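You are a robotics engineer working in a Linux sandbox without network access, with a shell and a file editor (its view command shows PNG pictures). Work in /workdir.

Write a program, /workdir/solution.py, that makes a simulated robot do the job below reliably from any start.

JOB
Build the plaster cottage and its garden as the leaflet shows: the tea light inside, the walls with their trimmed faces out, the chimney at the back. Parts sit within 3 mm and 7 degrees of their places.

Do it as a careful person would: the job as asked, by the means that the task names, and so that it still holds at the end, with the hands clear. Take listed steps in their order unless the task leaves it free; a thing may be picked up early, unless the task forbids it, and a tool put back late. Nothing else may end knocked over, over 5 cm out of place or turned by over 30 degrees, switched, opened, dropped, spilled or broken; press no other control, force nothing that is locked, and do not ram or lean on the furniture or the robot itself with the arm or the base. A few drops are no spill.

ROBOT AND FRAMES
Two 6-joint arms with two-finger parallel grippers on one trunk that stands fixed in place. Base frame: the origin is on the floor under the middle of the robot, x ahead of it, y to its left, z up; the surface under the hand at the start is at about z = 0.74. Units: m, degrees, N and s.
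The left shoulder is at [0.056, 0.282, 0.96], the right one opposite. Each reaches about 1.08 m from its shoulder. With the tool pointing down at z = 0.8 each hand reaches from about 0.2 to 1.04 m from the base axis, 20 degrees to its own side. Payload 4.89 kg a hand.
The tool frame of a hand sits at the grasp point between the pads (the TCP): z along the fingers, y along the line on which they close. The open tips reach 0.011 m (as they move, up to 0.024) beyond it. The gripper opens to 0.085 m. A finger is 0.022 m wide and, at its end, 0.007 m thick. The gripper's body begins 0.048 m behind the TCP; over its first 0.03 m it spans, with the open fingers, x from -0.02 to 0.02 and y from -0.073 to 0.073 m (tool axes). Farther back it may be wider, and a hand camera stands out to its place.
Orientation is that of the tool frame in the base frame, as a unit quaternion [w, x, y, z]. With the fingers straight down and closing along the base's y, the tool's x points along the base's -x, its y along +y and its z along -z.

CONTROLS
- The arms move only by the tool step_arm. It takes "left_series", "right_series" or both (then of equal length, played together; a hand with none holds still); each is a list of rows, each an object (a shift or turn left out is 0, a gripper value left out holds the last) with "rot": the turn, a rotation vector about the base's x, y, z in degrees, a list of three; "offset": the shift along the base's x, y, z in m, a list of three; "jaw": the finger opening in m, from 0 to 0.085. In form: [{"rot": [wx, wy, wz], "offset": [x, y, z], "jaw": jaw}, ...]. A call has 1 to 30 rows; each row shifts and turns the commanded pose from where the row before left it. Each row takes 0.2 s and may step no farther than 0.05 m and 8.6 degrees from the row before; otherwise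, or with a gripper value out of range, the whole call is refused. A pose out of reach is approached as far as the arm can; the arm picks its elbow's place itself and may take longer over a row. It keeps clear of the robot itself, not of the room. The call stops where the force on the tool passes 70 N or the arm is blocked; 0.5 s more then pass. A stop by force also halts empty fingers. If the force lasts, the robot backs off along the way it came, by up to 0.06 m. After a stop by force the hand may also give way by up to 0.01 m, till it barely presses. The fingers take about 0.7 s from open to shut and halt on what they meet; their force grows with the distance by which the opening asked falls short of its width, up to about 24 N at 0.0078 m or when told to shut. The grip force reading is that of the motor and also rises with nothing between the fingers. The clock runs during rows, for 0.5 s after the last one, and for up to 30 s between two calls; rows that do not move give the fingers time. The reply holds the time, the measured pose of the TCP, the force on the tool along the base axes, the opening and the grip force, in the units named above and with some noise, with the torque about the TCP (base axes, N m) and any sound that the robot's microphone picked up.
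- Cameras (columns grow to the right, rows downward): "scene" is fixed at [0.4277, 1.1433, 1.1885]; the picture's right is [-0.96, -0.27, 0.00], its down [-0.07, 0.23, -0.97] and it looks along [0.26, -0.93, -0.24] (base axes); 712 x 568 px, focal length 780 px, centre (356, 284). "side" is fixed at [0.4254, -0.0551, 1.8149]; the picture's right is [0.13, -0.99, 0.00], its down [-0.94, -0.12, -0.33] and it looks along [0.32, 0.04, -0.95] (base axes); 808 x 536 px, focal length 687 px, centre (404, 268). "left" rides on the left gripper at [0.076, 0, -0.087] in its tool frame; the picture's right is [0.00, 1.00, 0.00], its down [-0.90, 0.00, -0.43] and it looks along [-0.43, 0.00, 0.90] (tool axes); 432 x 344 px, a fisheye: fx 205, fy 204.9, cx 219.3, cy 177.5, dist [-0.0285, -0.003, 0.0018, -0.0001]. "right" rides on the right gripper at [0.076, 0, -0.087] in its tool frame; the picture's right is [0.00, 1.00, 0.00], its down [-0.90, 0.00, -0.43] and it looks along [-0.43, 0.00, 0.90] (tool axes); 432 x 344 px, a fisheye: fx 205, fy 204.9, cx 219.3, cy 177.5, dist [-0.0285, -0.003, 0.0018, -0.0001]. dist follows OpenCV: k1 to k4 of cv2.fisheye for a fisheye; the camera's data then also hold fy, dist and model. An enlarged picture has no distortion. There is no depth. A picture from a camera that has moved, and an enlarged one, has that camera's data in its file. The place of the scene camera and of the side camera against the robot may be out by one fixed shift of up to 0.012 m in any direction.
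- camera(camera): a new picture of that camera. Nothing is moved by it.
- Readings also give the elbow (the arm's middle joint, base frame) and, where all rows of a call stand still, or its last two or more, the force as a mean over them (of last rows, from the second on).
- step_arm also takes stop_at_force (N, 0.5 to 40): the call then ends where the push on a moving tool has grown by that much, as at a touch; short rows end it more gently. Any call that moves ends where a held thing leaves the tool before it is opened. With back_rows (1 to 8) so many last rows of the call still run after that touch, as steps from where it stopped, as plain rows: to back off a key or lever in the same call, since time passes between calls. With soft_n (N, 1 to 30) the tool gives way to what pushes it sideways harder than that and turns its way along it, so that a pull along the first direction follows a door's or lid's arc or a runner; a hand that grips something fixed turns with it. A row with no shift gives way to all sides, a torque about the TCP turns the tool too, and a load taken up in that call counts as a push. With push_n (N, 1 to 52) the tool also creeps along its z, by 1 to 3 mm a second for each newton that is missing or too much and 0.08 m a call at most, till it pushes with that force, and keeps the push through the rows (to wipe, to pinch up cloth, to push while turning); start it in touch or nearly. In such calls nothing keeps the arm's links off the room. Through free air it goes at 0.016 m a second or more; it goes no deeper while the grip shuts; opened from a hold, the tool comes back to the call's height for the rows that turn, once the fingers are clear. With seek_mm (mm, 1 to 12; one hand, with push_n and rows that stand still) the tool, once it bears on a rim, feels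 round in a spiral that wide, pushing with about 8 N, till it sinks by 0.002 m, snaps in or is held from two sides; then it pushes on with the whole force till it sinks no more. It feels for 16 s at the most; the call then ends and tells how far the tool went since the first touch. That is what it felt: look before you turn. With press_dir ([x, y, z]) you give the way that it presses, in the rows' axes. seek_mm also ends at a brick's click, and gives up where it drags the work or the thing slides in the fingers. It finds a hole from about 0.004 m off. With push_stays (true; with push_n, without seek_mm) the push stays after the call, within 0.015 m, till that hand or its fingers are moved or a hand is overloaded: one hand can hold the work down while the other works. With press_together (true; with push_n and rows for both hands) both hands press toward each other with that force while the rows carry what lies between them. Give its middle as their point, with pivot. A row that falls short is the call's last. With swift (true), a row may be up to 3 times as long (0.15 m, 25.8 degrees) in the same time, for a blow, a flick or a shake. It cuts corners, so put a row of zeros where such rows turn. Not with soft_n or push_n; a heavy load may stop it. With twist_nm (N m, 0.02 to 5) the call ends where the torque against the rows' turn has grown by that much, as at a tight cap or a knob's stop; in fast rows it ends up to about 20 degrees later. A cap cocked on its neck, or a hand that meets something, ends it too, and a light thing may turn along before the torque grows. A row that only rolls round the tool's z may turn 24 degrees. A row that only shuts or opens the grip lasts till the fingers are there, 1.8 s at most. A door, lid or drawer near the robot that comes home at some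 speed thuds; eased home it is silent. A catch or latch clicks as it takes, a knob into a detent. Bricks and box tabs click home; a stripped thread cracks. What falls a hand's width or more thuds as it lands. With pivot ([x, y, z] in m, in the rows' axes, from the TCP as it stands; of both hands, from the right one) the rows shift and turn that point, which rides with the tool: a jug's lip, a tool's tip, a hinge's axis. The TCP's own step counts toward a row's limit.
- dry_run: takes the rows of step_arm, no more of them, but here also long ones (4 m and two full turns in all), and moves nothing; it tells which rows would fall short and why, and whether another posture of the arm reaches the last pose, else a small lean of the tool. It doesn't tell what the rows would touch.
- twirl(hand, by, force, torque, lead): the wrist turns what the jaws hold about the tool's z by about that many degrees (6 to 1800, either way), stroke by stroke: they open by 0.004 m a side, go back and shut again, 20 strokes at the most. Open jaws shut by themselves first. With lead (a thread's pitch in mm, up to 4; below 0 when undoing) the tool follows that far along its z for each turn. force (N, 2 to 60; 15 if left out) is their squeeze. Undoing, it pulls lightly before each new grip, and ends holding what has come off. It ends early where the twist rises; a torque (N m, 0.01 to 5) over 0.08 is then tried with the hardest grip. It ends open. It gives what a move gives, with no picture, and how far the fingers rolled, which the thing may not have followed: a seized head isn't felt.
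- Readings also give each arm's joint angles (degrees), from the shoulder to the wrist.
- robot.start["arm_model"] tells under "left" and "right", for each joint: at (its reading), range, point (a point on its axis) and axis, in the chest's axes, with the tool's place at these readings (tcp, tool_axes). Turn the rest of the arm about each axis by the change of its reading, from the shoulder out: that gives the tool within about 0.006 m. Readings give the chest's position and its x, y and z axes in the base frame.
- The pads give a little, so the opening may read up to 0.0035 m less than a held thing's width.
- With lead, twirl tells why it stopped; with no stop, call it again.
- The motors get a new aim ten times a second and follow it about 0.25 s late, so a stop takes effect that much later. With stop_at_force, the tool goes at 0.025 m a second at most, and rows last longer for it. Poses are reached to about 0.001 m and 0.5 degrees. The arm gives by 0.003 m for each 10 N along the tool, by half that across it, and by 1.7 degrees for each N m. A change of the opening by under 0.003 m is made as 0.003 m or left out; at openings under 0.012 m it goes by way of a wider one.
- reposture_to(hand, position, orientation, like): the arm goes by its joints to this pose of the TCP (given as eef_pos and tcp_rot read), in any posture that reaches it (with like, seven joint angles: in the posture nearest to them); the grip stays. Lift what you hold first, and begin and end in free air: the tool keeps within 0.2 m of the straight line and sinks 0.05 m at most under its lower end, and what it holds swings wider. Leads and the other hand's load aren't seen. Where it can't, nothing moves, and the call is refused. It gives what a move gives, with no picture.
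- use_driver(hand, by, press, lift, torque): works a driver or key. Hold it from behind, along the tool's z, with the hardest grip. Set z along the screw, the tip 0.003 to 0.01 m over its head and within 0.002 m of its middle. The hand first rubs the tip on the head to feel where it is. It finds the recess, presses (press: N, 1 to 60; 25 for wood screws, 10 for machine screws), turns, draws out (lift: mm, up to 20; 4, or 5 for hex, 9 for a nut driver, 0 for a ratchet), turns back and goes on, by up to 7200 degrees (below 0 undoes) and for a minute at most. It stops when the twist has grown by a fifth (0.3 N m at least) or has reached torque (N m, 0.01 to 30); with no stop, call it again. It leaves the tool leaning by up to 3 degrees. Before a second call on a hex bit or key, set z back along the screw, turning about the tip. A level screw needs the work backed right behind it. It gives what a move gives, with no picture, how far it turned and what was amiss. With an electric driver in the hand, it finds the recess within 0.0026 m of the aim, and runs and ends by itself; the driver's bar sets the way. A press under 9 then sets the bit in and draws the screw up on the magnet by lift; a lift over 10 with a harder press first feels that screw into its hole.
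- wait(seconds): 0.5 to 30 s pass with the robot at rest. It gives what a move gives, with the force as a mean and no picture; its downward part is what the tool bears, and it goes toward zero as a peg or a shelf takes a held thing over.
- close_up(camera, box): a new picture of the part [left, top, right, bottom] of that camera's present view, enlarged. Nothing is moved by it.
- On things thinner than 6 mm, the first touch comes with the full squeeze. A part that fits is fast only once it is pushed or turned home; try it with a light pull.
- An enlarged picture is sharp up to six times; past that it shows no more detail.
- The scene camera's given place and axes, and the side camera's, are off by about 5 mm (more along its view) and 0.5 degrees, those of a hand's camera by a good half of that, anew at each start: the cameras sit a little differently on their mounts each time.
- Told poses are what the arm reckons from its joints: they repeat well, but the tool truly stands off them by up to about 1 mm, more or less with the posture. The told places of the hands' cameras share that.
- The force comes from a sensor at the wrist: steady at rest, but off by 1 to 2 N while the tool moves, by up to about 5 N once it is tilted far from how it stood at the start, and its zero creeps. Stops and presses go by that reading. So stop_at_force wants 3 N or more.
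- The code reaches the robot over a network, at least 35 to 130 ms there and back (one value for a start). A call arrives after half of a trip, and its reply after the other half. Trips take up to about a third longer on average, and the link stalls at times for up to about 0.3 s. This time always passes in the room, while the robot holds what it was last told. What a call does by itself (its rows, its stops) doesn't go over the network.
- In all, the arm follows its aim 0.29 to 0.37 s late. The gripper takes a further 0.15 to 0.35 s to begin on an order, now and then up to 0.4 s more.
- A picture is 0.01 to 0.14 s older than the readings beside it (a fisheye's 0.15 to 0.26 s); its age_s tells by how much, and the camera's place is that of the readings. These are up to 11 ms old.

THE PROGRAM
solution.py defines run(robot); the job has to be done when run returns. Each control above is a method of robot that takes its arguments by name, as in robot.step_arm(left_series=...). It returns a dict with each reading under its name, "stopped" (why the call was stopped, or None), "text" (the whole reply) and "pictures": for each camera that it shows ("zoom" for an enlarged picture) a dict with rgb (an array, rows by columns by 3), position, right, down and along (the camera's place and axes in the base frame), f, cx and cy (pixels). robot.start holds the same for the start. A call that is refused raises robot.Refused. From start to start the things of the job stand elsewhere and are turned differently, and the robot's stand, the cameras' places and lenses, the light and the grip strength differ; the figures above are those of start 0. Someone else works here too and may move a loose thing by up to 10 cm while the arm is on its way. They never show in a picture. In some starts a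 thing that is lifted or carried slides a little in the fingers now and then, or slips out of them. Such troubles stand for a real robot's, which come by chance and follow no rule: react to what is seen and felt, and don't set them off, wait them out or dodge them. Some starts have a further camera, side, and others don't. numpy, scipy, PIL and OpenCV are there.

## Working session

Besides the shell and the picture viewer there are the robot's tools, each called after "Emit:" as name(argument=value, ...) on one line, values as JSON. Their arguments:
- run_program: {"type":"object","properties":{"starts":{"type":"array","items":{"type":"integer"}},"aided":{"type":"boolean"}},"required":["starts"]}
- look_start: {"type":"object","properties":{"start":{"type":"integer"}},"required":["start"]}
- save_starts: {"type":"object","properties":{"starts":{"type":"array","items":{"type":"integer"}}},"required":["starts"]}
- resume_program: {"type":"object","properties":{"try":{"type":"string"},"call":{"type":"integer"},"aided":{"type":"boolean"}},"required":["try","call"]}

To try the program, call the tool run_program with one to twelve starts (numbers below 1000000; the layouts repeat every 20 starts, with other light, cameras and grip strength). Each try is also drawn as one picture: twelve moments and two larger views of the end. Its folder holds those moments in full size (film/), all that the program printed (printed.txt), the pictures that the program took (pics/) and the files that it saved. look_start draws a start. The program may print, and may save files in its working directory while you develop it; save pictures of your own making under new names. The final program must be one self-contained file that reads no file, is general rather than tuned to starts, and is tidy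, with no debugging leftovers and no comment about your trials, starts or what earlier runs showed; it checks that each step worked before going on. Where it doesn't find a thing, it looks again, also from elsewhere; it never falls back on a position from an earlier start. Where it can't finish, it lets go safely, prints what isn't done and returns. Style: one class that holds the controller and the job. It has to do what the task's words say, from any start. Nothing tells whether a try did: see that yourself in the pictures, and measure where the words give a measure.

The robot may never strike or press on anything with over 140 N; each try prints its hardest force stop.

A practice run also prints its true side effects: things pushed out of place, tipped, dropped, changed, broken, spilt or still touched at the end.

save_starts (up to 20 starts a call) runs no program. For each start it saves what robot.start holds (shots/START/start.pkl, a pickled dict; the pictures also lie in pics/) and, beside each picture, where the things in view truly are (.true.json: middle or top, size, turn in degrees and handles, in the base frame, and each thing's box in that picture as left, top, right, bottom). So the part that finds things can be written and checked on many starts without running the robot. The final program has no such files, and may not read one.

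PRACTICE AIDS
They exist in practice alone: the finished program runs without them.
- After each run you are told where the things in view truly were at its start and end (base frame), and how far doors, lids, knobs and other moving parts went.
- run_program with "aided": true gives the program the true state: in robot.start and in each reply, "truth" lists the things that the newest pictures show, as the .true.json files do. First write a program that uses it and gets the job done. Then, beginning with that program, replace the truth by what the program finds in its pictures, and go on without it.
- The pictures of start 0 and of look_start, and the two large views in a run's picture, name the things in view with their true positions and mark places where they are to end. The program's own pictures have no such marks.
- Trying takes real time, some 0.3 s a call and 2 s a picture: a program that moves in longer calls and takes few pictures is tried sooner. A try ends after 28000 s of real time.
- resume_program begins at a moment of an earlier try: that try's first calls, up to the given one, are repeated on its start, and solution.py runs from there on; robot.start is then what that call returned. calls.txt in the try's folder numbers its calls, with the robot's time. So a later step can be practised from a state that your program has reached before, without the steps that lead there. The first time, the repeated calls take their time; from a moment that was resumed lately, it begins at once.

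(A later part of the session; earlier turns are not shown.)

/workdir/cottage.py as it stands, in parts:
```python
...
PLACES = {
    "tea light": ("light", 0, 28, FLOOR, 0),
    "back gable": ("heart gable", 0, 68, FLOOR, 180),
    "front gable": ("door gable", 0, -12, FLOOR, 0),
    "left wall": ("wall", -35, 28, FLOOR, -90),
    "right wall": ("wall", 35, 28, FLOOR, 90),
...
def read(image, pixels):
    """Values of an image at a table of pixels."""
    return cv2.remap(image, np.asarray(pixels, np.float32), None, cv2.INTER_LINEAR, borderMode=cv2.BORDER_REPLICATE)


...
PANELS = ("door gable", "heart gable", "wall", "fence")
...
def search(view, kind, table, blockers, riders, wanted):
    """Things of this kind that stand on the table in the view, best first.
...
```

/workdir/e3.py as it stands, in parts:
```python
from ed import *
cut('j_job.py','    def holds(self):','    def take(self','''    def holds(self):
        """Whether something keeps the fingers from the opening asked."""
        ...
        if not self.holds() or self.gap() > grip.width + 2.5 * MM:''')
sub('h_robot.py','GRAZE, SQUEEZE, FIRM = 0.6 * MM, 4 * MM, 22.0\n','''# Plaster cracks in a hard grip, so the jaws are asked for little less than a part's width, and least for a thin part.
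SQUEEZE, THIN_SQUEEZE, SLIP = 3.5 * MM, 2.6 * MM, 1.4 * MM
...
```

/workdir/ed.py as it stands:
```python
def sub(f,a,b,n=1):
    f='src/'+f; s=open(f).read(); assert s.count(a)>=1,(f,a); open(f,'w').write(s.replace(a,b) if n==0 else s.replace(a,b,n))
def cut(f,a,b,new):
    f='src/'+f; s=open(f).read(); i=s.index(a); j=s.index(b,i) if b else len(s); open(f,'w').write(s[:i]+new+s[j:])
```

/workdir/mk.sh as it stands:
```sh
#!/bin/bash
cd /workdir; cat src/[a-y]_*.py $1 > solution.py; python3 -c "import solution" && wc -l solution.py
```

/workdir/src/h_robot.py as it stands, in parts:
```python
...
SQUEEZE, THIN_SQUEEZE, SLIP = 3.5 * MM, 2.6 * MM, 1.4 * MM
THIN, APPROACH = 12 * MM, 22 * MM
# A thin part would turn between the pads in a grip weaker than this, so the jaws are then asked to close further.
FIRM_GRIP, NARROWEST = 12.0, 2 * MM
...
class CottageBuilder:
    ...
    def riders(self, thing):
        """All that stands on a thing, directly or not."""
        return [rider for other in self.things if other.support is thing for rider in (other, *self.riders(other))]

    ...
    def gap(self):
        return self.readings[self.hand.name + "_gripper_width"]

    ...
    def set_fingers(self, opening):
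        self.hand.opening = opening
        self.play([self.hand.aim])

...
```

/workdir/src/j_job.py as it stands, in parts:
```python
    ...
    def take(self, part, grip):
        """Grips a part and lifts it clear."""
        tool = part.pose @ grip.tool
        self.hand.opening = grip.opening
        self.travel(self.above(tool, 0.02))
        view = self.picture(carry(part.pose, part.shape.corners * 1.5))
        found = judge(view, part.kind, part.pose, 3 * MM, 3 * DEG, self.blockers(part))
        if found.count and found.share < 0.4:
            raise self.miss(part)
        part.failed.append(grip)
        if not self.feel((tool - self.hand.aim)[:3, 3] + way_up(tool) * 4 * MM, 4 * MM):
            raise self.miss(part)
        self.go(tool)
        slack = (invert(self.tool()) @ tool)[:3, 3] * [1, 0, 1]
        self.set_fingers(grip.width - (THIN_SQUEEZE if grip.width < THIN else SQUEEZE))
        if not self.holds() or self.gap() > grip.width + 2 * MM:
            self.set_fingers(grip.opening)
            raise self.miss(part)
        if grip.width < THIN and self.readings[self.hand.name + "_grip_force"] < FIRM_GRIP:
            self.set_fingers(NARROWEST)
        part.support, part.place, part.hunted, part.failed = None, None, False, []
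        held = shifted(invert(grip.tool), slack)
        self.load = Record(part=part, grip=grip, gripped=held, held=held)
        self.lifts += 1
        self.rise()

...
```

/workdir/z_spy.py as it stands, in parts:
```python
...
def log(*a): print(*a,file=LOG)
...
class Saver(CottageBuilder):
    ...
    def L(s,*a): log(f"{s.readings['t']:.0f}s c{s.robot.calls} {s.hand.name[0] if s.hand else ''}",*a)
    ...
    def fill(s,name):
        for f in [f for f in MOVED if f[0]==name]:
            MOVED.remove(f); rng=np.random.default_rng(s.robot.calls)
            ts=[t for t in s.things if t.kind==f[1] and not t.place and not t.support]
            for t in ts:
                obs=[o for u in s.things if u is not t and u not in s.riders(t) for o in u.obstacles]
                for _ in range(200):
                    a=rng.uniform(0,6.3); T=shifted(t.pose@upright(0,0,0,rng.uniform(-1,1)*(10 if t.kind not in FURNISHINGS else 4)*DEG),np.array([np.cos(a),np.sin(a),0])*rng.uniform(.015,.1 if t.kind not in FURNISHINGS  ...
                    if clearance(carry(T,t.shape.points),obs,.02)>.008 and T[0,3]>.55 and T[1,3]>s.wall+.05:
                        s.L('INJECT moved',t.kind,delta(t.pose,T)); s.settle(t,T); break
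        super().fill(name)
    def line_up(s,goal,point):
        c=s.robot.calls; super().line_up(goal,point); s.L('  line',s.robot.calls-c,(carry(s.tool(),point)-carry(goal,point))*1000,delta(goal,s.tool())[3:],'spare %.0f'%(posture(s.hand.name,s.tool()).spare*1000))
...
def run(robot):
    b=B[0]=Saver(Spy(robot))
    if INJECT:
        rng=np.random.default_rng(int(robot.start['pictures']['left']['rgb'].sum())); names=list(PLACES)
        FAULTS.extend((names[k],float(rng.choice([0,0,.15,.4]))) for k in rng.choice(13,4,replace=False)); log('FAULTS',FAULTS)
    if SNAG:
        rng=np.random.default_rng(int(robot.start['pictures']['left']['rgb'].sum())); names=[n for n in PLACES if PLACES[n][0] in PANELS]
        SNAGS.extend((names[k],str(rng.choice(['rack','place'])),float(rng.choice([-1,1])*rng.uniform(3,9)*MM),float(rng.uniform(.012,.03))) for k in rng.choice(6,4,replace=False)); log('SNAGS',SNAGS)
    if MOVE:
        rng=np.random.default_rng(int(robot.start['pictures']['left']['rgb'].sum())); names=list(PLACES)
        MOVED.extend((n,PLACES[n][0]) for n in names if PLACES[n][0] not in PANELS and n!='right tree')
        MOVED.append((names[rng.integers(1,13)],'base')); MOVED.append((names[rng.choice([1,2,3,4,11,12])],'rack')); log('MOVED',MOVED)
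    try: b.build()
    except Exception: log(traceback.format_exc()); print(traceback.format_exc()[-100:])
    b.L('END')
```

```bash
cd /workdir && python3 - <<'E'
import glob,re,collections,numpy as np
for f in sorted(glob.glob('runs/0[3-5]*/log.txt')):
    o=[]
    for l in open(f):
        m=re.search(r'gripped (.+?) (\[.*\]|None) gap ([\d.]+) ([\d.]+)',l)
        if m: o.append((m.group(1),l.split()[2],float(m.group(3)),float(m.group(4))))
    if o and (min(x[3] for x in o if x[0]!='light')<13 if any(x[0]!='light' for x in o) else 0 or max(x[3] for x in o)>33): print(f.split('/')[1],' '.join(f'{k[:5]}/{h}:{g}' for k,h,w,g in o))
E
ls runs | tr '\n' ' ' | cut -c1-3000; ls *.py *.md *.txt 2>/dev/null | tr '\n' ' '
```

```text
030_start120 light/r:7.0 light/r:8.2 heart/l:2.4 door /l:19.9 door /r:3.0 door /r:5.6 door /r:19.7 door /r:19.2 door /r:2.0 door /r:19.7
031_start120 light/r:7.2 light/r:8.5 heart/l:19.4 heart/r:19.4 door /l:20.4 wall/l:19.6 wall/l:19.9 wall/l:2.1 roof/r:19.8 chimn/r:19.5 tree/r:19.4 tree/r:18.4 tree/r:18.7 frog/r:19.6 toads/r:17.7 toads/r:17.8 toads/r:17.6 fence/l:7.3 fence/l:21.0
052_start153 light/l:8.2 heart/l:20.9 door /l:20.3 wall/l:19.6 wall/l:19.5 roof/r:20.9 chimn/r:5.5 tree/r:20.0 tree/r:6.1 frog/r:20.2 frog/r:5.5 toads/r:5.7 fence/r:6.5 fence/r:5.7
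054_start150 light/r:7.6 heart/r:19.7 heart/r:18.6 door /l:19.4 wall/r:19.2 wall/l:20.0 wall/r:19.3 roof/r:19.1 chimn/r:19.1 tree/r:4.7 tree/r:18.9 frog/r:18.7 toads/r:4.5
002_start0 003_start0 004_start0 005_start0 006_start0 008_start1 008_start10 008_start12 008_start14 009_start20 009_start21 009_start22 009_start23 009_start25 009_start26 009_start30 009_start31 009_start32 009_start33 009_start34 009_start37 010_start0 011_start0 011_start21 012_start0 012_start1 012_start2 012_start3 012_start4 012_start5 013_start3 014_start3 015_start3 016_start0 017_start0 018_start1 018_start2 018_start3 018_start4 018_start5 018_start6 018_start7 018_start8 019_start100 019_start101 019_start102 019_start103 019_start104 019_start105 019_start106 019_start4 020_start0 020_start10 020_start11 020_start12 020_start13 020_start9 021_start13 022_start13 023_start13 024_start13 025_start13 026_start13 027_start100 027_start101 027_start102 027_start104 027_start105 027_start12 027_start13 027_start4 028_start13 029_start112 029_start113 029_start114 029_start115 029_start116 029_start117 029_start118 029_start119 030_start120 030_start121 030_start122 030_start123 030_start124 030_start125 030_start126 030_start127 031_start120 031_start121 031_start122 031_start123 031_start124 031_start125 031_start126 031_start127 032_start128 032_start129 032_start130 032_start131 032_start132 032_start133 032_start134 032_start135 032_start136 032_start137 032_start138 032_start139 033_start132 034_start132 035_start139 036_start139 037_start139 038_start137 039_start132 040_start40 040_start41 040_start43 040_start45 040_start46 040_start47 040_start49 040_start50 040_start52 040_start54 040_start56 040_start59 041_start140 041_start141 041_start142 041_start143 041_start144 041_start145 041_start146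 041_start147 041_start148 041_start149 041_start150 041_start151 042_start150 043_start150 044_start150 045_start150 046_start113 047_start120 048_start56 049_start1 050_start56 051_start152 051_start153 051_start154 051_start155 051_start156 051_start157 051_start158 051_start159 051_start160 051_start161 051_start162 051_start170 052_start153 052_start170 053_start150 053_start153 053_start170 053_start41 053_start45 053_start47 053_start52 053_start54 054_start141 054_start142 054_start143 054_start144 054_start146 054_start147 054_start149 054_start150 054_start152 054_start154 
NOTES.md chk.py cottage.py dev.py dump.py e1.py e2.py e3.py ed.py explib.py fake.py hv.py log.txt mont.py mv.py o1.txt o2.txt pm.py rect.py solution.py st.py sv.py t1.py t10.py t11.py t12.py t13.py t14.py t15.py t16.py t17.py t18.py t19.py t2.py t20.py t21.py t22.py t23.py t24.py t25.py t26.py t27.py t28.py t29.py t3.py t30.py t31.py t32.py t33.py t34.py t35.py t4.py t40.py t41.py t42.py t43.py t44.py t45.py t46.py t47.py t48.py t49.py t5.py t50.py t51.py t52.py t6.py t60.py t61.py t62.py t63.py t64.py t65.py t66.py t67.py t68.py t69.py t7.py t70.py t8.py t9.py truths.py z_exp.py z_spy.py z_survey.py 
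```

```bash
cd /workdir; cat runs/048_start56/printed.txt runs/050_start56/printed.txt runs/047_start120/printed.txt 2>/dev/null | cut -c1-200 | head -90
```

```text
left 0.0101 26.2
0.0101 28.3 None
0.0101 27.9 None
right 0.0081 32.5
0.0081 32.7 None
0.0081 32.1 None
left 10 2
3 4>21>21 6>20>20 6>20>20 5>20>20 5>20>21 6>20>20 6>20>20 5>20>21
2.4 6>21>21 5>20>21 5>21>21 5>21>21 5>21>20 6>20>21 5>20>20 5>20>21
2 6>20>21 6>21>20 6>20>20 6>20>20 6>20>20 6>21>20 6>20>20 6>20>21
1.5 5>20>21 6>21>21 5>20>20 5>20>21 6>21>20 6>21>21 5>20>20 6>21>20
```

```bash
cd /workdir && python3 - <<'E'
from ed import *
sub('j_job.py','''        if grip.width < THIN and self.readings[self.hand.name + "_grip_force"] < FIRM_GRIP:
            self.set_fingers(NARROWEST)
''','''        if self.readings[self.hand.name + "_grip_force"] < FIRM_GRIP:
            self.set_fingers(NARROWEST if grip.width < THIN else self.hand.opening - SQUEEZE)
''')
sub('h_robot.py','# A thin part would turn between','# A part would turn between')
s=open('z_spy.py').read()
s=s.replace("if u is not t and u not in s.riders(t) for o","if u is not t and not any(u is r for r in s.riders(t)) for o")
s=s.replace("    def line_up(s,goal,point):","""    def set_fingers(s,o):
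        b=s.hand.opening; super().set_fingers(o)
        if o<b: s.L('  squeeze %.1f gap %.1f force'%(o*1000,s.gap()*1000),s.readings[s.hand.name+'_grip_force'])
    def line_up(s,goal,point):""")
s=s.replace("MOVED.extend((n,PLACES[n][0]) for n in names if PLACES[n][0] not in PANELS and n!='right tree')","MOVED.extend((n,PLACES[n][0]) for n in ('chimney',))")
s=s.replace("MOVED.append((names[rng.integers(1,13)],'base'));","MOVED.extend((names[k],'base') for k in rng.choice(13,2,replace=False));")
open('z_spy.py','w').write(s)
E
./mk.sh z_spy.py; awk 'length>120' src/*.py
```

```text
2093 solution.py
```

Emit:
run_program(starts=[150,153,170,120,145,148,151,156], aided=true)

```text
start 150: the program ran to its end; ended at 875 s after 478 calls; force stops 0; side effects: none; picture: runs/055_start150/film.png
truly, at the start (base frame, m): garden base middle [0.834, -0.211, 0.748], turned -90.0 degrees; door gable middle [0.9, 0.146, 0.797], turned -104.0 degrees; heart gable middle [0.873, 0.038, 0.797], turned -104.0 degrees; window wall middle [0.837, 0.162, 0.776], turned -104.0 degrees; picket fence middle [0.774, 0.178, 0.768], turned -104.0 degrees; window wall middle [0.81, 0.054, 0.776], turned -104.0 degrees; picket fence middle [0.747, 0.07, 0.768], turned -104.0 degrees; cottage roof middle [0.7, -0.41, 0.78], turned -2.0 degrees; chimney middle [0.844, -0.403, 0.754], turned -58.0 degrees; battery tea light middle [0.649, -0.261, 0.758], turned 170.0 degrees; garden tree middle [0.74, -0.544, 0.772], turned -69.0 degrees; garden tree middle [0.624, -0.535, 0.772], turned -122.0 degrees; toadstool middle [0.638, 0.058, 0.758], turned 94.0 degrees; pond frog middle [0.581, -0.271, 0.746], turned 95.0 degrees; gift bow cast middle [0.677,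 0.371, 0.746], turned -75.0 degrees; panel rack middle [0.824, 0.108, 0.748], turned -104.0 degrees
truly, at the end (base frame, m): garden base middle [0.833, -0.211, 0.748], turned -90.0 degrees; door gable middle [0.821, -0.211, 0.797], turned -90.0 degrees; heart gable middle [0.901, -0.211, 0.797], turned 90.0 degrees; window wall middle [0.861, -0.246, 0.776], turned 0.0 degrees; picket fence middle [0.763, -0.263, 0.768], turned -90.0 degrees; window wall middle [0.861, -0.177, 0.776], turned -180.0 degrees; picket fence middle [0.764, -0.16, 0.768], turned -90.0 degrees; cottage roof middle [0.861, -0.211, 0.834], turned -90.0 degrees; chimney middle [0.894, -0.21, 0.878], turned -90.0 degrees; battery tea light middle [0.86, -0.211, 0.765], turned 171.0 degrees; garden tree middle [0.885, -0.298, 0.78], turned 20.0 degrees; garden tree middle [0.886, -0.125, 0.78], turned -167.0 degrees; toadstool middle [0.811, -0.131, 0.766], turned -27.0 degrees; pond frog middle [0.814, -0.287, 0.758], turned -91.0 degrees; mini sanding block middle [0.61, 0.59, 0.748], turned -78.0 degrees
tea light: the base isn't where it was
chimney: the chimney isn't where it was
chimney: the roof isn't where it was
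chimney: the base isn't where it was
left fence: the rack isn't where it was
The cottage and its garden are built.

start 153: the program ran to its end; ended at 972 s after 574 calls; force stops 0; side effects: none; picture: runs/055_start153/film.png
truly, at the start (base frame, m): garden base middle [0.788, -0.072, 0.748], turned 118.0 degrees; door gable middle [0.733, 0.312, 0.797], turned -72.0 degrees; heart gable middle [0.768, 0.206, 0.797], turned -72.0 degrees; window wall middle [0.672, 0.292, 0.776], turned -72.0 degrees; picket fence middle [0.61, 0.272, 0.768], turned -72.0 degrees; window wall middle [0.707, 0.185, 0.776], turned -72.0 degrees; picket fence middle [0.645, 0.165, 0.768], turned -72.0 degrees; cottage roof middle [0.952, -0.312, 0.78], turned -160.0 degrees; chimney middle [0.778, -0.362, 0.754], turned -14.0 degrees; battery tea light middle [0.609, 0.011, 0.758], turned -51.0 degrees; garden tree middle [0.611, -0.272, 0.772], turned 170.0 degrees; garden tree middle [0.632, -0.349, 0.772], turned -79.0 degrees; toadstool middle [0.586, -0.17, 0.758], turned 50.0 degrees; pond frog middle [0.78, -0.256, 0.746], turned 63.0 degrees; panel rack middle [0.689, 0.239, 0.748], turned -72.0 degrees; gift bow cast middle [0.677, 0.521, 0.746], turned -75.0 degrees
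truly, at the end (base frame, m): garden base middle [0.788, -0.072, 0.748], turned 117.0 degrees; door gable middle [0.798, -0.067, 0.797], turned 118.0 degrees; heart gable middle [0.727, -0.105, 0.797], turned -63.0 degrees; window wall middle [0.747, -0.055, 0.776], turned -152.0 degrees; picket fence middle [0.826, 0.006, 0.768], turned 118.0 degrees; window wall middle [0.779, -0.116, 0.776], turned 28.0 degrees; picket fence middle [0.874, -0.087, 0.768], turned 119.0 degrees; cottage roof middle [0.763, -0.086, 0.834], turned 118.0 degrees; chimney middle [0.734, -0.101, 0.879], turned 29.0 degrees; battery tea light middle [0.763, -0.086, 0.765], turned -54.0 degrees; garden tree middle [0.781, -0.173, 0.78], turned -86.0 degrees; garden tree middle [0.703, -0.02, 0.78], turned -142.0 degrees; toadstool middle [0.844, -0.134, 0.766], turned 153.0 degrees; pond frog middle [0.768, 0.006, 0.758], turned 116.0 degrees
back gable: the rack isn't where it was
back gable: the base isn't where it was
chimney: the chimney isn't where it was
right tree: the arm was stopped in row 3 (right hand): the held thing left the tool; the commanded pose is now the measured one
right fence: the base isn't where it was
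right fence: the base isn't where it was
right fence: the base isn't where it was
The cottage and its garden are built.

start 170: the program ran to its end; ended at 769 s after 447 calls; force stops 0; side effects: none; picture: runs/055_start170/film.png
truly, at the start (base frame, m): garden base middle [0.834, -0.211, 0.748], turned -90.0 degrees; door gable middle [0.9, 0.146, 0.797], turned -104.0 degrees; heart gable middle [0.873, 0.038, 0.797], turned -104.0 degrees; window wall middle [0.837, 0.162, 0.776], turned -104.0 degrees; picket fence middle [0.774, 0.178, 0.768], turned -104.0 degrees; window wall middle [0.81, 0.054, 0.776], turned -104.0 degrees; picket fence middle [0.747, 0.07, 0.768], turned -104.0 degrees; cottage roof middle [0.7, -0.41, 0.78], turned -2.0 degrees; chimney middle [0.844, -0.403, 0.754], turned -58.0 degrees; battery tea light middle [0.649, -0.261, 0.758], turned 170.0 degrees; garden tree middle [0.74, -0.544, 0.772], turned -69.0 degrees; garden tree middle [0.624, -0.535, 0.772], turned -122.0 degrees; toadstool middle [0.638, 0.058, 0.758], turned 94.0 degrees; pond frog middle [0.581, -0.271, 0.746], turned 95.0 degrees; gift bow cast middle [0.677, 0.371, 0.746], turned -75.0 degrees; panel rack middle [0.824, 0.108, 0.748], turned -104.0 degrees
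truly, at the end (base frame, m): garden base middle [0.834, -0.209, 0.748], turned -93.0 degrees; door gable middle [0.821, -0.209, 0.797], turned -92.0 degrees; heart gable middle [0.902, -0.212, 0.797], turned 87.0 degrees; window wall middle [0.86, -0.245, 0.776], turned -3.0 degrees; picket fence middle [0.761, -0.259, 0.768], turned -93.0 degrees; window wall middle [0.863, -0.176, 0.776], turned 177.0 degrees; picket fence middle [0.766, -0.154, 0.768], turned -93.0 degrees; cottage roof middle [0.862, -0.211, 0.835], turned -92.0 degrees; chimney middle [0.896, -0.211, 0.879], turned -92.0 degrees; battery tea light middle [0.861, -0.21, 0.765], turned 172.0 degrees; garden tree middle [0.881, -0.298, 0.78], turned 18.0 degrees; garden tree middle [0.89, -0.126, 0.78], turned -170.0 degrees; toadstool middle [0.816, -0.128, 0.766], turned -29.0 degrees; pond frog middle [0.811, -0.286, 0.758], turned -95.0 degrees; mini sanding block middle [0.61, 0.59, 0.748], turned -78.0 degrees
roof: the base isn't where it was
chimney: the chimney isn't where it was
frog: the base isn't where it was
left fence: the rack isn't where it was
The cottage and its garden are built.

start 120: the program ran to its end; ended at 885 s after 479 calls; force stops 0; side effects: none; picture: runs/055_start120/film.png
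truly, at the start (base frame, m): garden base middle [0.825, -0.091, 0.748], turned -87.0 degrees; door gable middle [0.822, 0.287, 0.797], turned -61.0 degrees; heart gable middle [0.875, 0.188, 0.797], turned -61.0 degrees; window wall middle [0.765, 0.256, 0.776], turned -61.0 degrees; picket fence middle [0.708, 0.224, 0.768], turned -61.0 degrees; window wall middle [0.818, 0.157, 0.776], turned -61.0 degrees; picket fence middle [0.761, 0.126, 0.768], turned -61.0 degrees; cottage roof middle [0.745, -0.31, 0.78], turned -84.0 degrees; chimney middle [0.971, -0.479, 0.754], turned 64.0 degrees; battery tea light middle [0.667, 0.021, 0.758], turned -141.0 degrees; garden tree middle [0.65, -0.17, 0.772], turned 34.0 degrees; garden tree middle [0.671, -0.455, 0.772], turned -132.0 degrees; toadstool middle [0.626, -0.246, 0.758], turned -36.0 degrees; pond frog middle [0.652, -0.059, 0.746], turned 97.0 degrees; panel rack middle [0.792, 0.206, 0.748], turned -61.0 degrees; gift bow cast middle [0.727, 0.471, 0.746], turned -75.0 degrees
truly, at the end (base frame, m): garden base middle [0.824, -0.091, 0.748], turned -87.0 degrees; door gable middle [0.812, -0.092, 0.797], turned -87.0 degrees; heart gable middle [0.892, -0.089, 0.797], turned 92.0 degrees; window wall middle [0.85, -0.056, 0.776], turned -177.0 degrees; picket fence middle [0.756, -0.147, 0.768], turned -87.0 degrees; window wall middle [0.854, -0.125, 0.776], turned 3.0 degrees; picket fence middle [0.752, -0.043, 0.768], turned -87.0 degrees; cottage roof middle [0.852, -0.09, 0.835], turned -88.0 degrees; chimney middle [0.886, -0.089, 0.879], turned 92.0 degrees; battery tea light middle [0.853, -0.09, 0.765], turned -153.0 degrees; garden tree middle [0.88, -0.175, 0.78], turned 97.0 degrees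; garden tree middle [0.873, -0.003, 0.78], turned -54.0 degrees; toadstool middle [0.798, -0.013, 0.766], turned -123.0 degrees; pond frog middle [0.809, -0.17, 0.758], turned -89.0 degrees
front gable: the rack isn't where it was
chimney: the chimney isn't where it was
right tree: the base isn't where it was
right fence: the base isn't where it was
The cottage and its garden are built.

start 145: the program ran to its end; ended at 752 s after 440 calls; force stops 0; side effects: none; picture: runs/055_start145/film.png
truly, at the start (base frame, m): garden base middle [0.875, -0.189, 0.748], turned -93.0 degrees; door gable middle [0.826, 0.136, 0.797], turned -84.0 degrees; heart gable middle [0.837, 0.025, 0.797], turned -84.0 degrees; window wall middle [0.761, 0.129, 0.776], turned -84.0 degrees; picket fence middle [0.696, 0.123, 0.768], turned -84.0 degrees; window wall middle [0.773, 0.018, 0.776], turned -84.0 degrees; picket fence middle [0.708, 0.011, 0.768], turned -84.0 degrees; cottage roof middle [0.829, -0.416, 0.78], turned 35.0 degrees; chimney middle [1.014, -0.517, 0.754], turned -43.0 degrees; battery tea light middle [0.735, -0.226, 0.758], turned -119.0 degrees; garden tree middle [0.863, -0.618, 0.772], turned -65.0 degrees; garden tree middle [0.613, -0.345, 0.772], turned -149.0 degrees; toadstool middle [0.676, -0.366, 0.758], turned -84.0 degrees; pond frog middle [0.646, -0.453, 0.746], turned 68.0 degrees; panel rack middle [0.767, 0.074, 0.748], turned -84.0 degrees; gift bow cast middle [0.727, 0.371, 0.746], turned -75.0 degrees
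truly, at the end (base frame, m): garden base middle [0.874, -0.189, 0.748], turned -94.0 degrees; door gable middle [0.861, -0.187, 0.797], turned -94.0 degrees; heart gable middle [0.941, -0.192, 0.797], turned 86.0 degrees; window wall middle [0.899, -0.225, 0.776], turned -4.0 degrees; picket fence middle [0.807, -0.131, 0.768], turned -94.0 degrees; window wall middle [0.904, -0.155, 0.776], turned 176.0 degrees; picket fence middle [0.8, -0.235, 0.768], turned -94.0 degrees; cottage roof middle [0.9, -0.19, 0.834], turned -94.0 degrees; chimney middle [0.934, -0.192, 0.878], turned -3.0 degrees; battery tea light middle [0.901, -0.19, 0.765], turned -107.0 degrees; garden tree middle [0.92, -0.278, 0.78], turned 37.0 degrees; garden tree middle [0.931, -0.106, 0.78], turned 87.0 degrees; toadstool middle [0.857, -0.107, 0.766], turned -177.0 degrees; pond frog middle [0.849, -0.263, 0.758], turned -96.0 degrees
back gable: the rack isn't where it was
front gable: the base isn't where it was
chimney: the chimney isn't where it was
left fence: the base isn't where it was
The cottage and its garden are built.

start 148: the program ran to its end; ended at 3562 s after 1439 calls; force stops 0; side effects: none; picture: runs/055_start148/film.png
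truly, at the start (base frame, m): garden base middle [0.799, -0.12, 0.748], turned -86.0 degrees; door gable middle [0.87, 0.186, 0.797], turned -87.0 degrees; heart gable middle [0.876, 0.074, 0.797], turned -87.0 degrees; window wall middle [0.805, 0.182, 0.776], turned -87.0 degrees; picket fence middle [0.74, 0.178, 0.768], turned -87.0 degrees; window wall middle [0.812, 0.07, 0.776], turned -87.0 degrees; picket fence middle [0.747, 0.066, 0.768], turned -87.0 degrees; cottage roof middle [0.86, -0.562, 0.78], turned 58.0 degrees; chimney middle [0.855, -0.286, 0.754], turned 106.0 degrees; battery tea light middle [0.607, -0.048, 0.758], turned -62.0 degrees; garden tree middle [0.728, -0.525, 0.772], turned 78.0 degrees; garden tree middle [0.698, -0.34, 0.772], turned 40.0 degrees; toadstool middle [0.665, -0.022, 0.758], turned -94.0 degrees; pond frog middle [0.657, -0.155, 0.746], turned 180.0 degrees; panel rack middle [0.808, 0.126, 0.748], turned -87.0 degrees; gift bow cast middle [0.677, 0.421, 0.746], turned -75.0 degrees
truly, at the end (base frame, m): garden base middle [0.799, -0.119, 0.748], turned -86.0 degrees; door gable middle [0.787, -0.12, 0.797], turned -86.0 degrees; heart gable middle [0.867, -0.114, 0.797], turned 94.0 degrees; window wall middle [0.83, -0.152, 0.776], turned 4.0 degrees; picket fence middle [0.74, 0.178, 0.768], turned -87.0 degrees; window wall middle [0.824, -0.083, 0.776], turned -176.0 degrees; picket fence middle [0.747, 0.066, 0.768], turned -87.0 degrees; cottage roof middle [0.826, -0.117, 0.834], turned -86.0 degrees; chimney middle [0.859, -0.115, 0.878], turned 94.0 degrees; battery tea light middle [0.827, -0.117, 0.765], turned -73.0 degrees; garden tree middle [0.857, -0.201, 0.78], turned 171.0 degrees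; garden tree middle [0.846, -0.03, 0.78], turned 104.0 degrees; toadstool middle [0.785, -0.038, 0.774], turned 156.0 degrees; pond frog middle [0.785, -0.197, 0.758], turned -88.0 degrees; mini sanding block middle [0.61, 0.64, 0.748], turned -78.0 degrees
left wall: the base isn't where it was
chimney: the chimney isn't where it was
toadstool: the toadstool doesn't go into its place
toadstool: the toadstool doesn't go into its place
toadstool: the toadstool doesn't go into its place
toadstool: the toadstool doesn't go into its place
toadstool: the toadstool doesn't go into its place
toadstool: the toadstool doesn't go into its place
toadstool: the toadstool doesn't go into its place
Not done: toadstool, left fence, right fence

start 151: the program ran to its end; ended at 764 s after 465 calls; force stops 0; side effects: none; picture: runs/055_start151/film.png
truly, at the start (base frame, m): garden base middle [0.82, -0.218, 0.748], turned -86.0 degrees; door gable middle [0.876, 0.063, 0.797], turned -121.0 degrees; heart gable middle [0.818, -0.033, 0.797], turned -121.0 degrees; window wall middle [0.82, 0.097, 0.776], turned -121.0 degrees; picket fence middle [0.765, 0.131, 0.768], turned -121.0 degrees; window wall middle [0.762, 0.001, 0.776], turned -121.0 degrees; picket fence middle [0.706, 0.035, 0.768], turned -121.0 degrees; cottage roof middle [0.767, -0.477, 0.78], turned -22.0 degrees; chimney middle [0.72, -0.647, 0.754], turned -120.0 degrees; battery tea light middle [0.683, -0.226, 0.758], turned 104.0 degrees; garden tree middle [0.911, -0.674, 0.772], turned -177.0 degrees; garden tree middle [0.598, -0.61, 0.772], turned -60.0 degrees; toadstool middle [0.619, 0.099, 0.758], turned 100.0 degrees; pond frog middle [0.602, -0.189, 0.746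], turned -174.0 degrees; gift bow cast middle [0.677, 0.321, 0.746], turned -75.0 degrees; panel rack middle [0.791, 0.049, 0.748], turned -121.0 degrees
truly, at the end (base frame, m): garden base middle [0.822, -0.215, 0.748], turned -87.0 degrees; door gable middle [0.81, -0.215, 0.797], turned -87.0 degrees; heart gable middle [0.89, -0.211, 0.797], turned 93.0 degrees; window wall middle [0.852, -0.248, 0.776], turned 3.0 degrees; picket fence middle [0.756, -0.272, 0.768], turned -87.0 degrees; window wall middle [0.848, -0.178, 0.776], turned -177.0 degrees; picket fence middle [0.75, -0.167, 0.768], turned -87.0 degrees; cottage roof middle [0.849, -0.213, 0.834], turned -87.0 degrees; chimney middle [0.882, -0.211, 0.878], turned -87.0 degrees; battery tea light middle [0.85, -0.213, 0.765], turned 107.0 degrees; garden tree middle [0.879, -0.298, 0.78], turned -72.0 degrees; garden tree middle [0.87, -0.126, 0.78], turned -99.0 degrees; toadstool middle [0.795, -0.136, 0.766], turned -15.0 degrees; pond frog middle [0.807, -0.295, 0.758], turned -89.0 degrees; mini sanding block middle [0.61, 0.54, 0.748], turned -78.0 degrees
tea light: the base isn't where it was
left wall: the rack isn't where it was
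right wall: the base isn't where it was
chimney: the chimney isn't where it was
The cottage and its garden are built.

start 156: the program ran to its end; ended at 796 s after 457 calls; force stops 0; side effects: none; picture: runs/055_start156/film.png
truly, at the start (base frame, m): garden base middle [0.776, -0.105, 0.748], turned -90.0 degrees; door gable middle [0.784, 0.204, 0.797], turned -101.0 degrees; heart gable middle [0.762, 0.095, 0.797], turned -101.0 degrees; window wall middle [0.72, 0.217, 0.776], turned -101.0 degrees; picket fence middle [0.656, 0.23, 0.768], turned -101.0 degrees; window wall middle [0.699, 0.107, 0.776], turned -101.0 degrees; picket fence middle [0.635, 0.12, 0.768], turned -101.0 degrees; cottage roof middle [0.774, -0.398, 0.78], turned -43.0 degrees; chimney middle [0.798, -0.524, 0.754], turned 135.0 degrees; battery tea light middle [0.615, 0.005, 0.758], turned 95.0 degrees; garden tree middle [0.595, -0.447, 0.772], turned -100.0 degrees; garden tree middle [0.699, -0.279, 0.772], turned -81.0 degrees; toadstool middle [0.648, -0.333, 0.758], turned -95.0 degrees; pond frog middle [0.571, -0.118, 0.746], turned -40.0 degrees; panel rack middle [0.709, 0.162, 0.748], turned -101.0 degrees; gift bow cast middle [0.627, 0.471, 0.746], turned -75.0 degrees
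truly, at the end (base frame, m): garden base middle [0.777, -0.105, 0.748], turned -90.0 degrees; door gable middle [0.764, -0.104, 0.797], turned -90.0 degrees; heart gable middle [0.845, -0.104, 0.797], turned 90.0 degrees; window wall middle [0.805, -0.07, 0.776], turned -180.0 degrees; picket fence middle [0.707, -0.156, 0.768], turned -90.0 degrees; window wall middle [0.805, -0.139, 0.776], turned 0.0 degrees; picket fence middle [0.707, -0.052, 0.768], turned -90.0 degrees; cottage roof middle [0.805, -0.104, 0.834], turned -90.0 degrees; chimney middle [0.838, -0.104, 0.878], turned 180.0 degrees; battery tea light middle [0.804, -0.105, 0.765], turned 79.0 degrees; garden tree middle [0.83, -0.019, 0.78], turned -26.0 degrees; garden tree middle [0.829, -0.191, 0.78], turned -6.0 degrees; toadstool middle [0.754, -0.024, 0.766], turned 174.0 degrees; pond frog middle [0.759, -0.183, 0.758], turned -93.0 degrees; gift bow cast middle [0.627, 0.471, 0.746], turned -75.0 degrees; mini sanding block middle [0.56, 0.69, 0.748], turned -78.0 degrees
right wall: the rack isn't where it was
chimney: the chimney isn't where it was
chimney: the roof isn't where it was
chimney: the base isn't where it was
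right tree: the base isn't where it was
The cottage and its garden are built.
```

```bash
cd /workdir && awk '/PLAN toadstool/{f=1} f' runs/055_start148/log.txt | cut -c1-200 | head -90; grep -h -A1 "squeeze" runs/055*/log.txt | grep -B1 -A1 "force [0-9]\.\|force 1[01]\." | grep squeeze | cut -c1-80 | head -40
```

```text
638s c349 r == PLAN toadstool right  cost 0.6 [  -0.    -0.    40.6   -0.     0.  -150. ] w 32 at [665.3 -20.4 740.    0.    0.    0. ] cpu 0
640s c351 r v98 confirm toadstool  merit 0.89 share 1.00 n 74 d [-0.5 -1.   0. ] err [-0.1  0.6  0. ] yaw -0.0 tilt 0
642s c353 r v99 hover toadstool share 0.77 merit 0.68 n 94 [0.6 0.2 0. ] err [-0.1  0.6  0. ] yaw -0.0 tilt 0
645s c354 r   feel True  [-0.4  0.1  0.1 -0.1  0.1  0. ] [0.6 0.  0.7]
652s c356 r   squeeze 28.5 gap 32.0 force 4.3
653s c357 r   squeeze 25.0 gap 32.0 force 19.5
653s c357 r   gripped toadstool [ 0.4  0.4 -0.1] gap 32.0 19.5
659s c360 r v100   in hand toadstool centre [0.  0.8] foot 0.0 turn 0.0 true [-1.1  0.3 -0. ] tilt 0
659s c360 r v100 confirm base  merit 0.35 share 0.43 n 239 d [ 4.3  6.7 -3. ] err [21.9  2.9 -0.4] yaw 0.3 tilt 0
661s c362 r v101   in hand toadstool centre [-0.   0.8] foot -0.0 turn 0.0 true [-0.6 -0.1  0.6] tilt 0
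661s c362 r v101 confirm base  merit 0.46 share 0.58 n 153 d [-0.1 -0.6 -0.1] err [21.8  2.3 -0.4] yaw 0.3 tilt 0
664s c365 r   line 3 [-0.2 -0.3  0.3] [ 0.  -0.3  0.2] spare 97
669s c366 r   feel False load [ 0.4 -0.1 16.2  0.1 -0.1  0.1] [ 0.2 -0.4  1.2]
686s c367 r   SEEK [-0.4 -0.6 -0.4] 
694s c374 r v102   in hand toadstool centre [0.  1.2] foot 0.0 turn 0.0 true [-0.1 -0.   0.5] tilt 0
694s c374 r v102 confirm base  merit 0.46 share 0.59 n 150 d [-0.  -0.2 -0. ] err [21.8  2.1 -0.8] yaw 0.2 tilt 0
698s c378 r   line 4 [-0.4  0.1 -0.2] [ 0.  -0.2 -0. ] spare 98
703s c379 r   feel False load [-0.3  0.3 16.7 -0.1 -0.  -0. ] [ 0.5 -0.1  1.5]
720s c380 r   SEEK [-0.8 -0.7 -0.3] 
727s c387 r v103   in hand toadstool centre [0.  1.3] foot 0.0 turn -0.0 true [0.2 0.3 0.7] tilt 0
727s c387 r v103 confirm base  merit 0.46 share 0.58 n 162 d [-0.1  0.1 -0. ] err [21.7  2.2 -0.4] yaw 0.2 tilt 0
730s c389 r   line 2 [ 0.  -0.4 -0.5] [-0.1  0.2  0.2] spare 93
734s c390 r   feel False load [ 0.3  0.  16.9 -0.1 -0.1  0.2] [ 0.5 -0.1  1.2]
751s c391 r   SEEK [-0.3 -0.8 -0.3] 
759s c398 r v104   in hand toadstool centre [-0.  2.] foot -0.0 turn 0.0 true [ 0.3 -0.2  0.6] tilt 0
759s c398 r v104 confirm base  merit 0.46 share 0.58 n 150 d [-0.1  0.1  0. ] err [21.6  2.3 -0.8] yaw 0.2 tilt 0
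762s c401 r   line 3 [ 0.1 -0.   0.5] [-0.2 -0.2 -0. ] spare 95
767s c402 r   feel False load [ 0.2 -0.1 17.6 -0.  -0.  -0. ] [ 0.6 -0.1  1.1]
784s c403 r   SEEK [-0.4 -0.7 -0.5] 
791s c410 r v105   in hand toadstool centre [0.  2.3] foot 0.0 turn 0.0 true [-0.4  0.1  1.2] tilt 0
791s c410 r v105 confirm base  merit 0.44 share 0.55 n 162 d [ 0.1 -0.2 -0. ] err [21.7  2.1 -0.8] yaw 0.2 tilt 0
794s c412 r   line 2 [ 0.   0.  -0.2] [0.3 0.2 0.1] spare 96
798s c413 r   feel False load [-0.   0.  18.   0.2  0.   0.1] [ 0.7 -0.2  0.9]
816s c414 r   SEEK [-0.4 -0.5 -0.2] 
823s c421 r v106   in hand toadstool centre [0.  2.5] foot 0.0 turn -0.0 true [-0.7  0.6  1.1] tilt 0
823s c421 r v106 confirm base  merit 0.44 share 0.57 n 152 d [0.  0.1 0. ] err [21.7  2.2 -0.9] yaw 0.2 tilt 0
825s c423 r   line 2 [ 0.2 -0.  -0.1] [-0.   0.2 -0. ] spare 95
830s c424 r   feel False load [-0.2  0.2 18.4 -0.1  0.  -0. ] [ 0.3 -0.3  1.3]
847s c425 r   SEEK [-0.3 -1.1 -0.3] 
854s c432 r v107   in hand toadstool centre [0.  2.7] foot 0.0 turn -0.0 true [-0.  -0.2  1.4] tilt 0
854s c432 r v107 confirm base  merit 0.44 share 0.55 n 163 d [ 0.1  0.1 -0. ] err [21.7  2.2 -0.7] yaw 0.2 tilt 0
856s c433 r   line 1 [ 0.2 -0.3  0.3] [-0.2 -0.3 -0.1] spare 95
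860s c434 r   TRUE-SLIDE toadstool [-0.6 -0.3  2. ] tilt 0 gap 31.7 z 0.775 rows 28
860s c434 r   feel False load [-0.   0.1 18.4 -0.2 -0.2 -0.1] [ 0.5 -0.8  0.5]
877s c435 r   SEEK [-0.3 -1.  -0.1] 
885s c442 r v108   in hand toadstool centre [-0.  3.] foot -0.0 turn 0.0 true [0.2 0.6 1.7] tilt 0
885s c442 r v108 confirm base  merit 0.45 share 0.58 n 152 d [ 0.1 -0.2 -0. ] err [21.8  2.  -1. ] yaw 0.2 tilt 0
891s c447 r   line 5 [ 0.4 -0.4 -0.3] [-0.2  0.2 -0.2] spare 96
895s c448 r   feel False load [ 0.2  0.3 18.9 -0.   0.  -0.2] [ 0.6 -0.1  1.1]
912s c449 r   SEEK [-1.  -0.8 -0.1] 
920s c456 r v109   in hand toadstool centre [0.  3.1] foot 0.0 turn 0.0 true [-0.   0.2  1.4] tilt 0
920s c456 r v109 confirm base  merit 0.41 share 0.52 n 169 d [-0.2 -0.1 -0. ] err [21.6  2.  -0.6] yaw 0.2 tilt 0
923s c459 r   line 3 [-0.1 -0.  -0.3] [-0.1 -0.2  0.1] spare 95
928s c460 r   feel False load [ 0.1  0.3 19.2  0.  -0.1  0.1] [ 0.6 -0.4  1. ]
945s c461 r   SEEK [-0.6 -0.8 -0.4] 
952s c468 r v110   in hand toadstool centre [-0.   3.6] foot -0.0 turn 0.0 true [0.2 0.4 2.1] tilt 0
952s c468 r v110 confirm base  merit 0.46 share 0.57 n 155 d [-0.1  0.3  0. ] err [21.5  2.3 -0.9] yaw 0.2 tilt 0
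954s c469 r   line 1 [0.2 0.2 0.5] [-0.1  0.1  0.1] spare 95
958s c470 r   feel False load [ 0.3  0.4 19.4 -0.1  0.1 -0.1] [ 0.5 -0.3  1.1]
975s c471 r   SEEK [ 0.1 -0.7  0. ] 
982s c478 r v111   in hand toadstool centre [-0.   3.7] foot -0.0 turn 0.0 true [0.1 0.5 2.4] tilt 0
982s c478 r v111 confirm base  merit 0.44 share 0.55 n 161 d [ 0.2 -0.2 -0. ] err [21.7  2.1 -0.9] yaw 0.2 tilt 0
987s c482 r   line 4 [-0.1 -0.2  0.1] [ 0.2  0.1 -0. ] spare 99
992s c483 r   feel False load [ 0.   0.2 19.5  0.1  0.2 -0. ] [0.4 0.2 0.9]
1009s c484 r   SEEK [-0.8 -1.3  0. ] 
1016s c491 r v112   in hand toadstool centre [-0.   3.8] foot -0.0 turn 0.0 true [-0.1 -0.2  2.1] tilt 0
1016s c491 r v112 confirm base  merit 0.41 share 0.51 n 185 d [ 0.  0. -0.] err [21.7  2.1 -0.8] yaw 0.2 tilt 0
1018s c492 r   line 1 [-0.   0.3 -0.4] [0.  0.  0.1] spare 92
1022s c493 r   feel False load [ 0.4  0.2 19.9  0.  -0.2 -0.1] [ 0.3 -0.3  1. ]
1039s c494 r   SEEK [-0.7 -0.9 -0.2] 
1046s c500 r RECOVER NoneType: None
1053s c504 r v113   in hand toadstool centre [0.  4.3] foot 0.0 turn 0.0 true [-0.2 -0.1  2.7] tilt 0
1055s c506 r v114   in hand toadstool centre [0.  4.3] foot 0.0 turn -0.0 true [ 0.5 -0.4  3. ] tilt 0
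1058s c508 r   line 2 [-0.1  0.1  0.4] [-0.5  0.2  0.3] spare 313
1063s c509 r   feel False load [-0.3  0.2 12.  -0.3  0.1  0.3] [ 0.6 -0.1  1. ]
1066s c511 r == PLAN toadstool right  cost 0.6 [  -0.    -0.    40.6   -0.     0.  -150. ] w 32 at [ 645.4 -250.   740.     0.     0.   -30. ] cpu 0
1068s c513 r v115 confirm toadstool  merit 0.83 share 0.91 n 74 d [-0.4 -0.   0. ] err [-0. -0.  0.] yaw -0.0 tilt 0
1070s c515 r v116 hover toadstool share 0.75 merit 0.67 n 94 [0.5 0.2 0. ] err [-0. -0.  0.] yaw -0.0 tilt 0
1072s c516 r   feel True  [ 0.3  0.3  0.4  0.1 -0.   0. ] [ 0.4 -0.2  0.7]
1079s c518 r   squeeze 28.5 gap 31.7 force 4.5
1081s c519 r   squeeze 25.0 gap 31.7 force 19.3
1081s c519 r   gripped toadstool [ 0.  -0.4 -0. ] gap 31.7 19.3
1087s c522 r v117   in hand toadstool centre [0.  2.6] foot 0.0 turn -0.0 true [-0.3  0.1  1.4] tilt 4
1087s c522 r v117 confirm base  merit 0.37 share 0.47 n 220 d [0.4 0.2 0. ] err [22.   2.3  0.1] yaw 0.2 tilt 0
1089s c524 r v118   in hand toadstool centre [0.  2.6] foot 0.0 turn 0.0 true [-0.5  0.1  1.5] tilt 4
1089s c524 r v118 confirm base  merit 0.45 share 0.56 n 160 d [-0.5 -0.2 -0. ] err [21.6  2.1 -0.5] yaw 0.2 tilt 0
1091s c525 r   line 1 [ 0.1  0.1 -0.1] [-0.1  0.1 -0. ] spare 95
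1095s c526 r   feel False load [-0.4  0.  19.4 -0.1  0.1 -0. ] [ 0.7 -0.3  0.6]
1112s c527 r   SEEK [-0.2 -0.6 -0.3] 
1120s c534 r v119   in hand toadstool centre [0. 3.] foot 0.0 turn -0.0 true [-0.   0.8  1.1] tilt 3
92s c63 r   squeeze 32.0 gap 35.2 force 5.9
94s c64 r   squeeze 28.5 gap 34.8 force 13.6
133s c86 l   squeeze 7.4 gap 10.0 force 4.4
134s c87 l   squeeze 2.0 gap 10.0 force 20.5
175s c104 r   squeeze 7.4 gap 10.0 force 4.3
176s c105 r   squeeze 2.0 gap 10.0 force 20.3
226s c132 l   squeeze 7.4 gap 10.0 force 5.6
228s c133 l   squeeze 2.0 gap 10.0 force 20.1
271s c154 l   squeeze 7.4 gap 10.0 force 7.2
272s c155 l   squeeze 2.0 gap 10.0 force 21.0
412s c208 l   squeeze 7.4 gap 10.0 force 3.4
413s c209 l   squeeze 2.0 gap 10.0 force 20.3
587s c311 r   squeeze 28.5 gap 32.4 force 6.1
588s c312 r   squeeze 25.0 gap 32.4 force 19.6
655s c354 r   squeeze 24.5 gap 28.0 force 5.1
656s c355 r   squeeze 21.0 gap 28.0 force 20.3
703s c377 r   squeeze 28.5 gap 32.0 force 5.0
704s c378 r   squeeze 25.0 gap 32.0 force 19.6
743s c398 l   squeeze 5.4 gap 8.0 force 3.9
749s c399 l   squeeze 2.0 gap 8.0 force 3.9
783s c417 l   squeeze 5.4 gap 8.0 force 2.9
788s c418 l   squeeze 2.0 gap 8.0 force 2.6
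834s c444 r   squeeze 5.4 gap 8.0 force 2.9
840s c445 r   squeeze 2.0 gap 8.0 force 3.6
103s c64 r   squeeze 32.0 gap 35.2 force 9.9
104s c65 r   squeeze 28.5 gap 34.8 force 23.3
133s c76 r   squeeze 32.0 gap 35.6 force 9.8
134s c77 r   squeeze 28.5 gap 35.3 force 19.7
169s c97 r   squeeze 7.4 gap 10.1 force 6.2
170s c98 r   squeeze 2.0 gap 10.1 force 20.3
234s c131 l   squeeze 7.4 gap 10.1 force 7.2
235s c132 l   squeeze 2.0 gap 10.1 force 20.8
279s c154 r   squeeze 7.4 gap 10.1 force 5.2
281s c155 r   squeeze 2.0 gap 10.1 force 20.4
322s c178 r   squeeze 7.4 gap 10.1 force 3.7
324s c179 r   squeeze 2.0 gap 10.1 force 20.2
379s c203 l   squeeze 7.4 gap 10.1 force 4.5
380s c204 l   squeeze 2.0 gap 10.1 force 19.8
535s c292 r   squeeze 28.5 gap 32.4 force 5.4
536s c293 r   squeeze 25.0 gap 32.4 force 19.2
```

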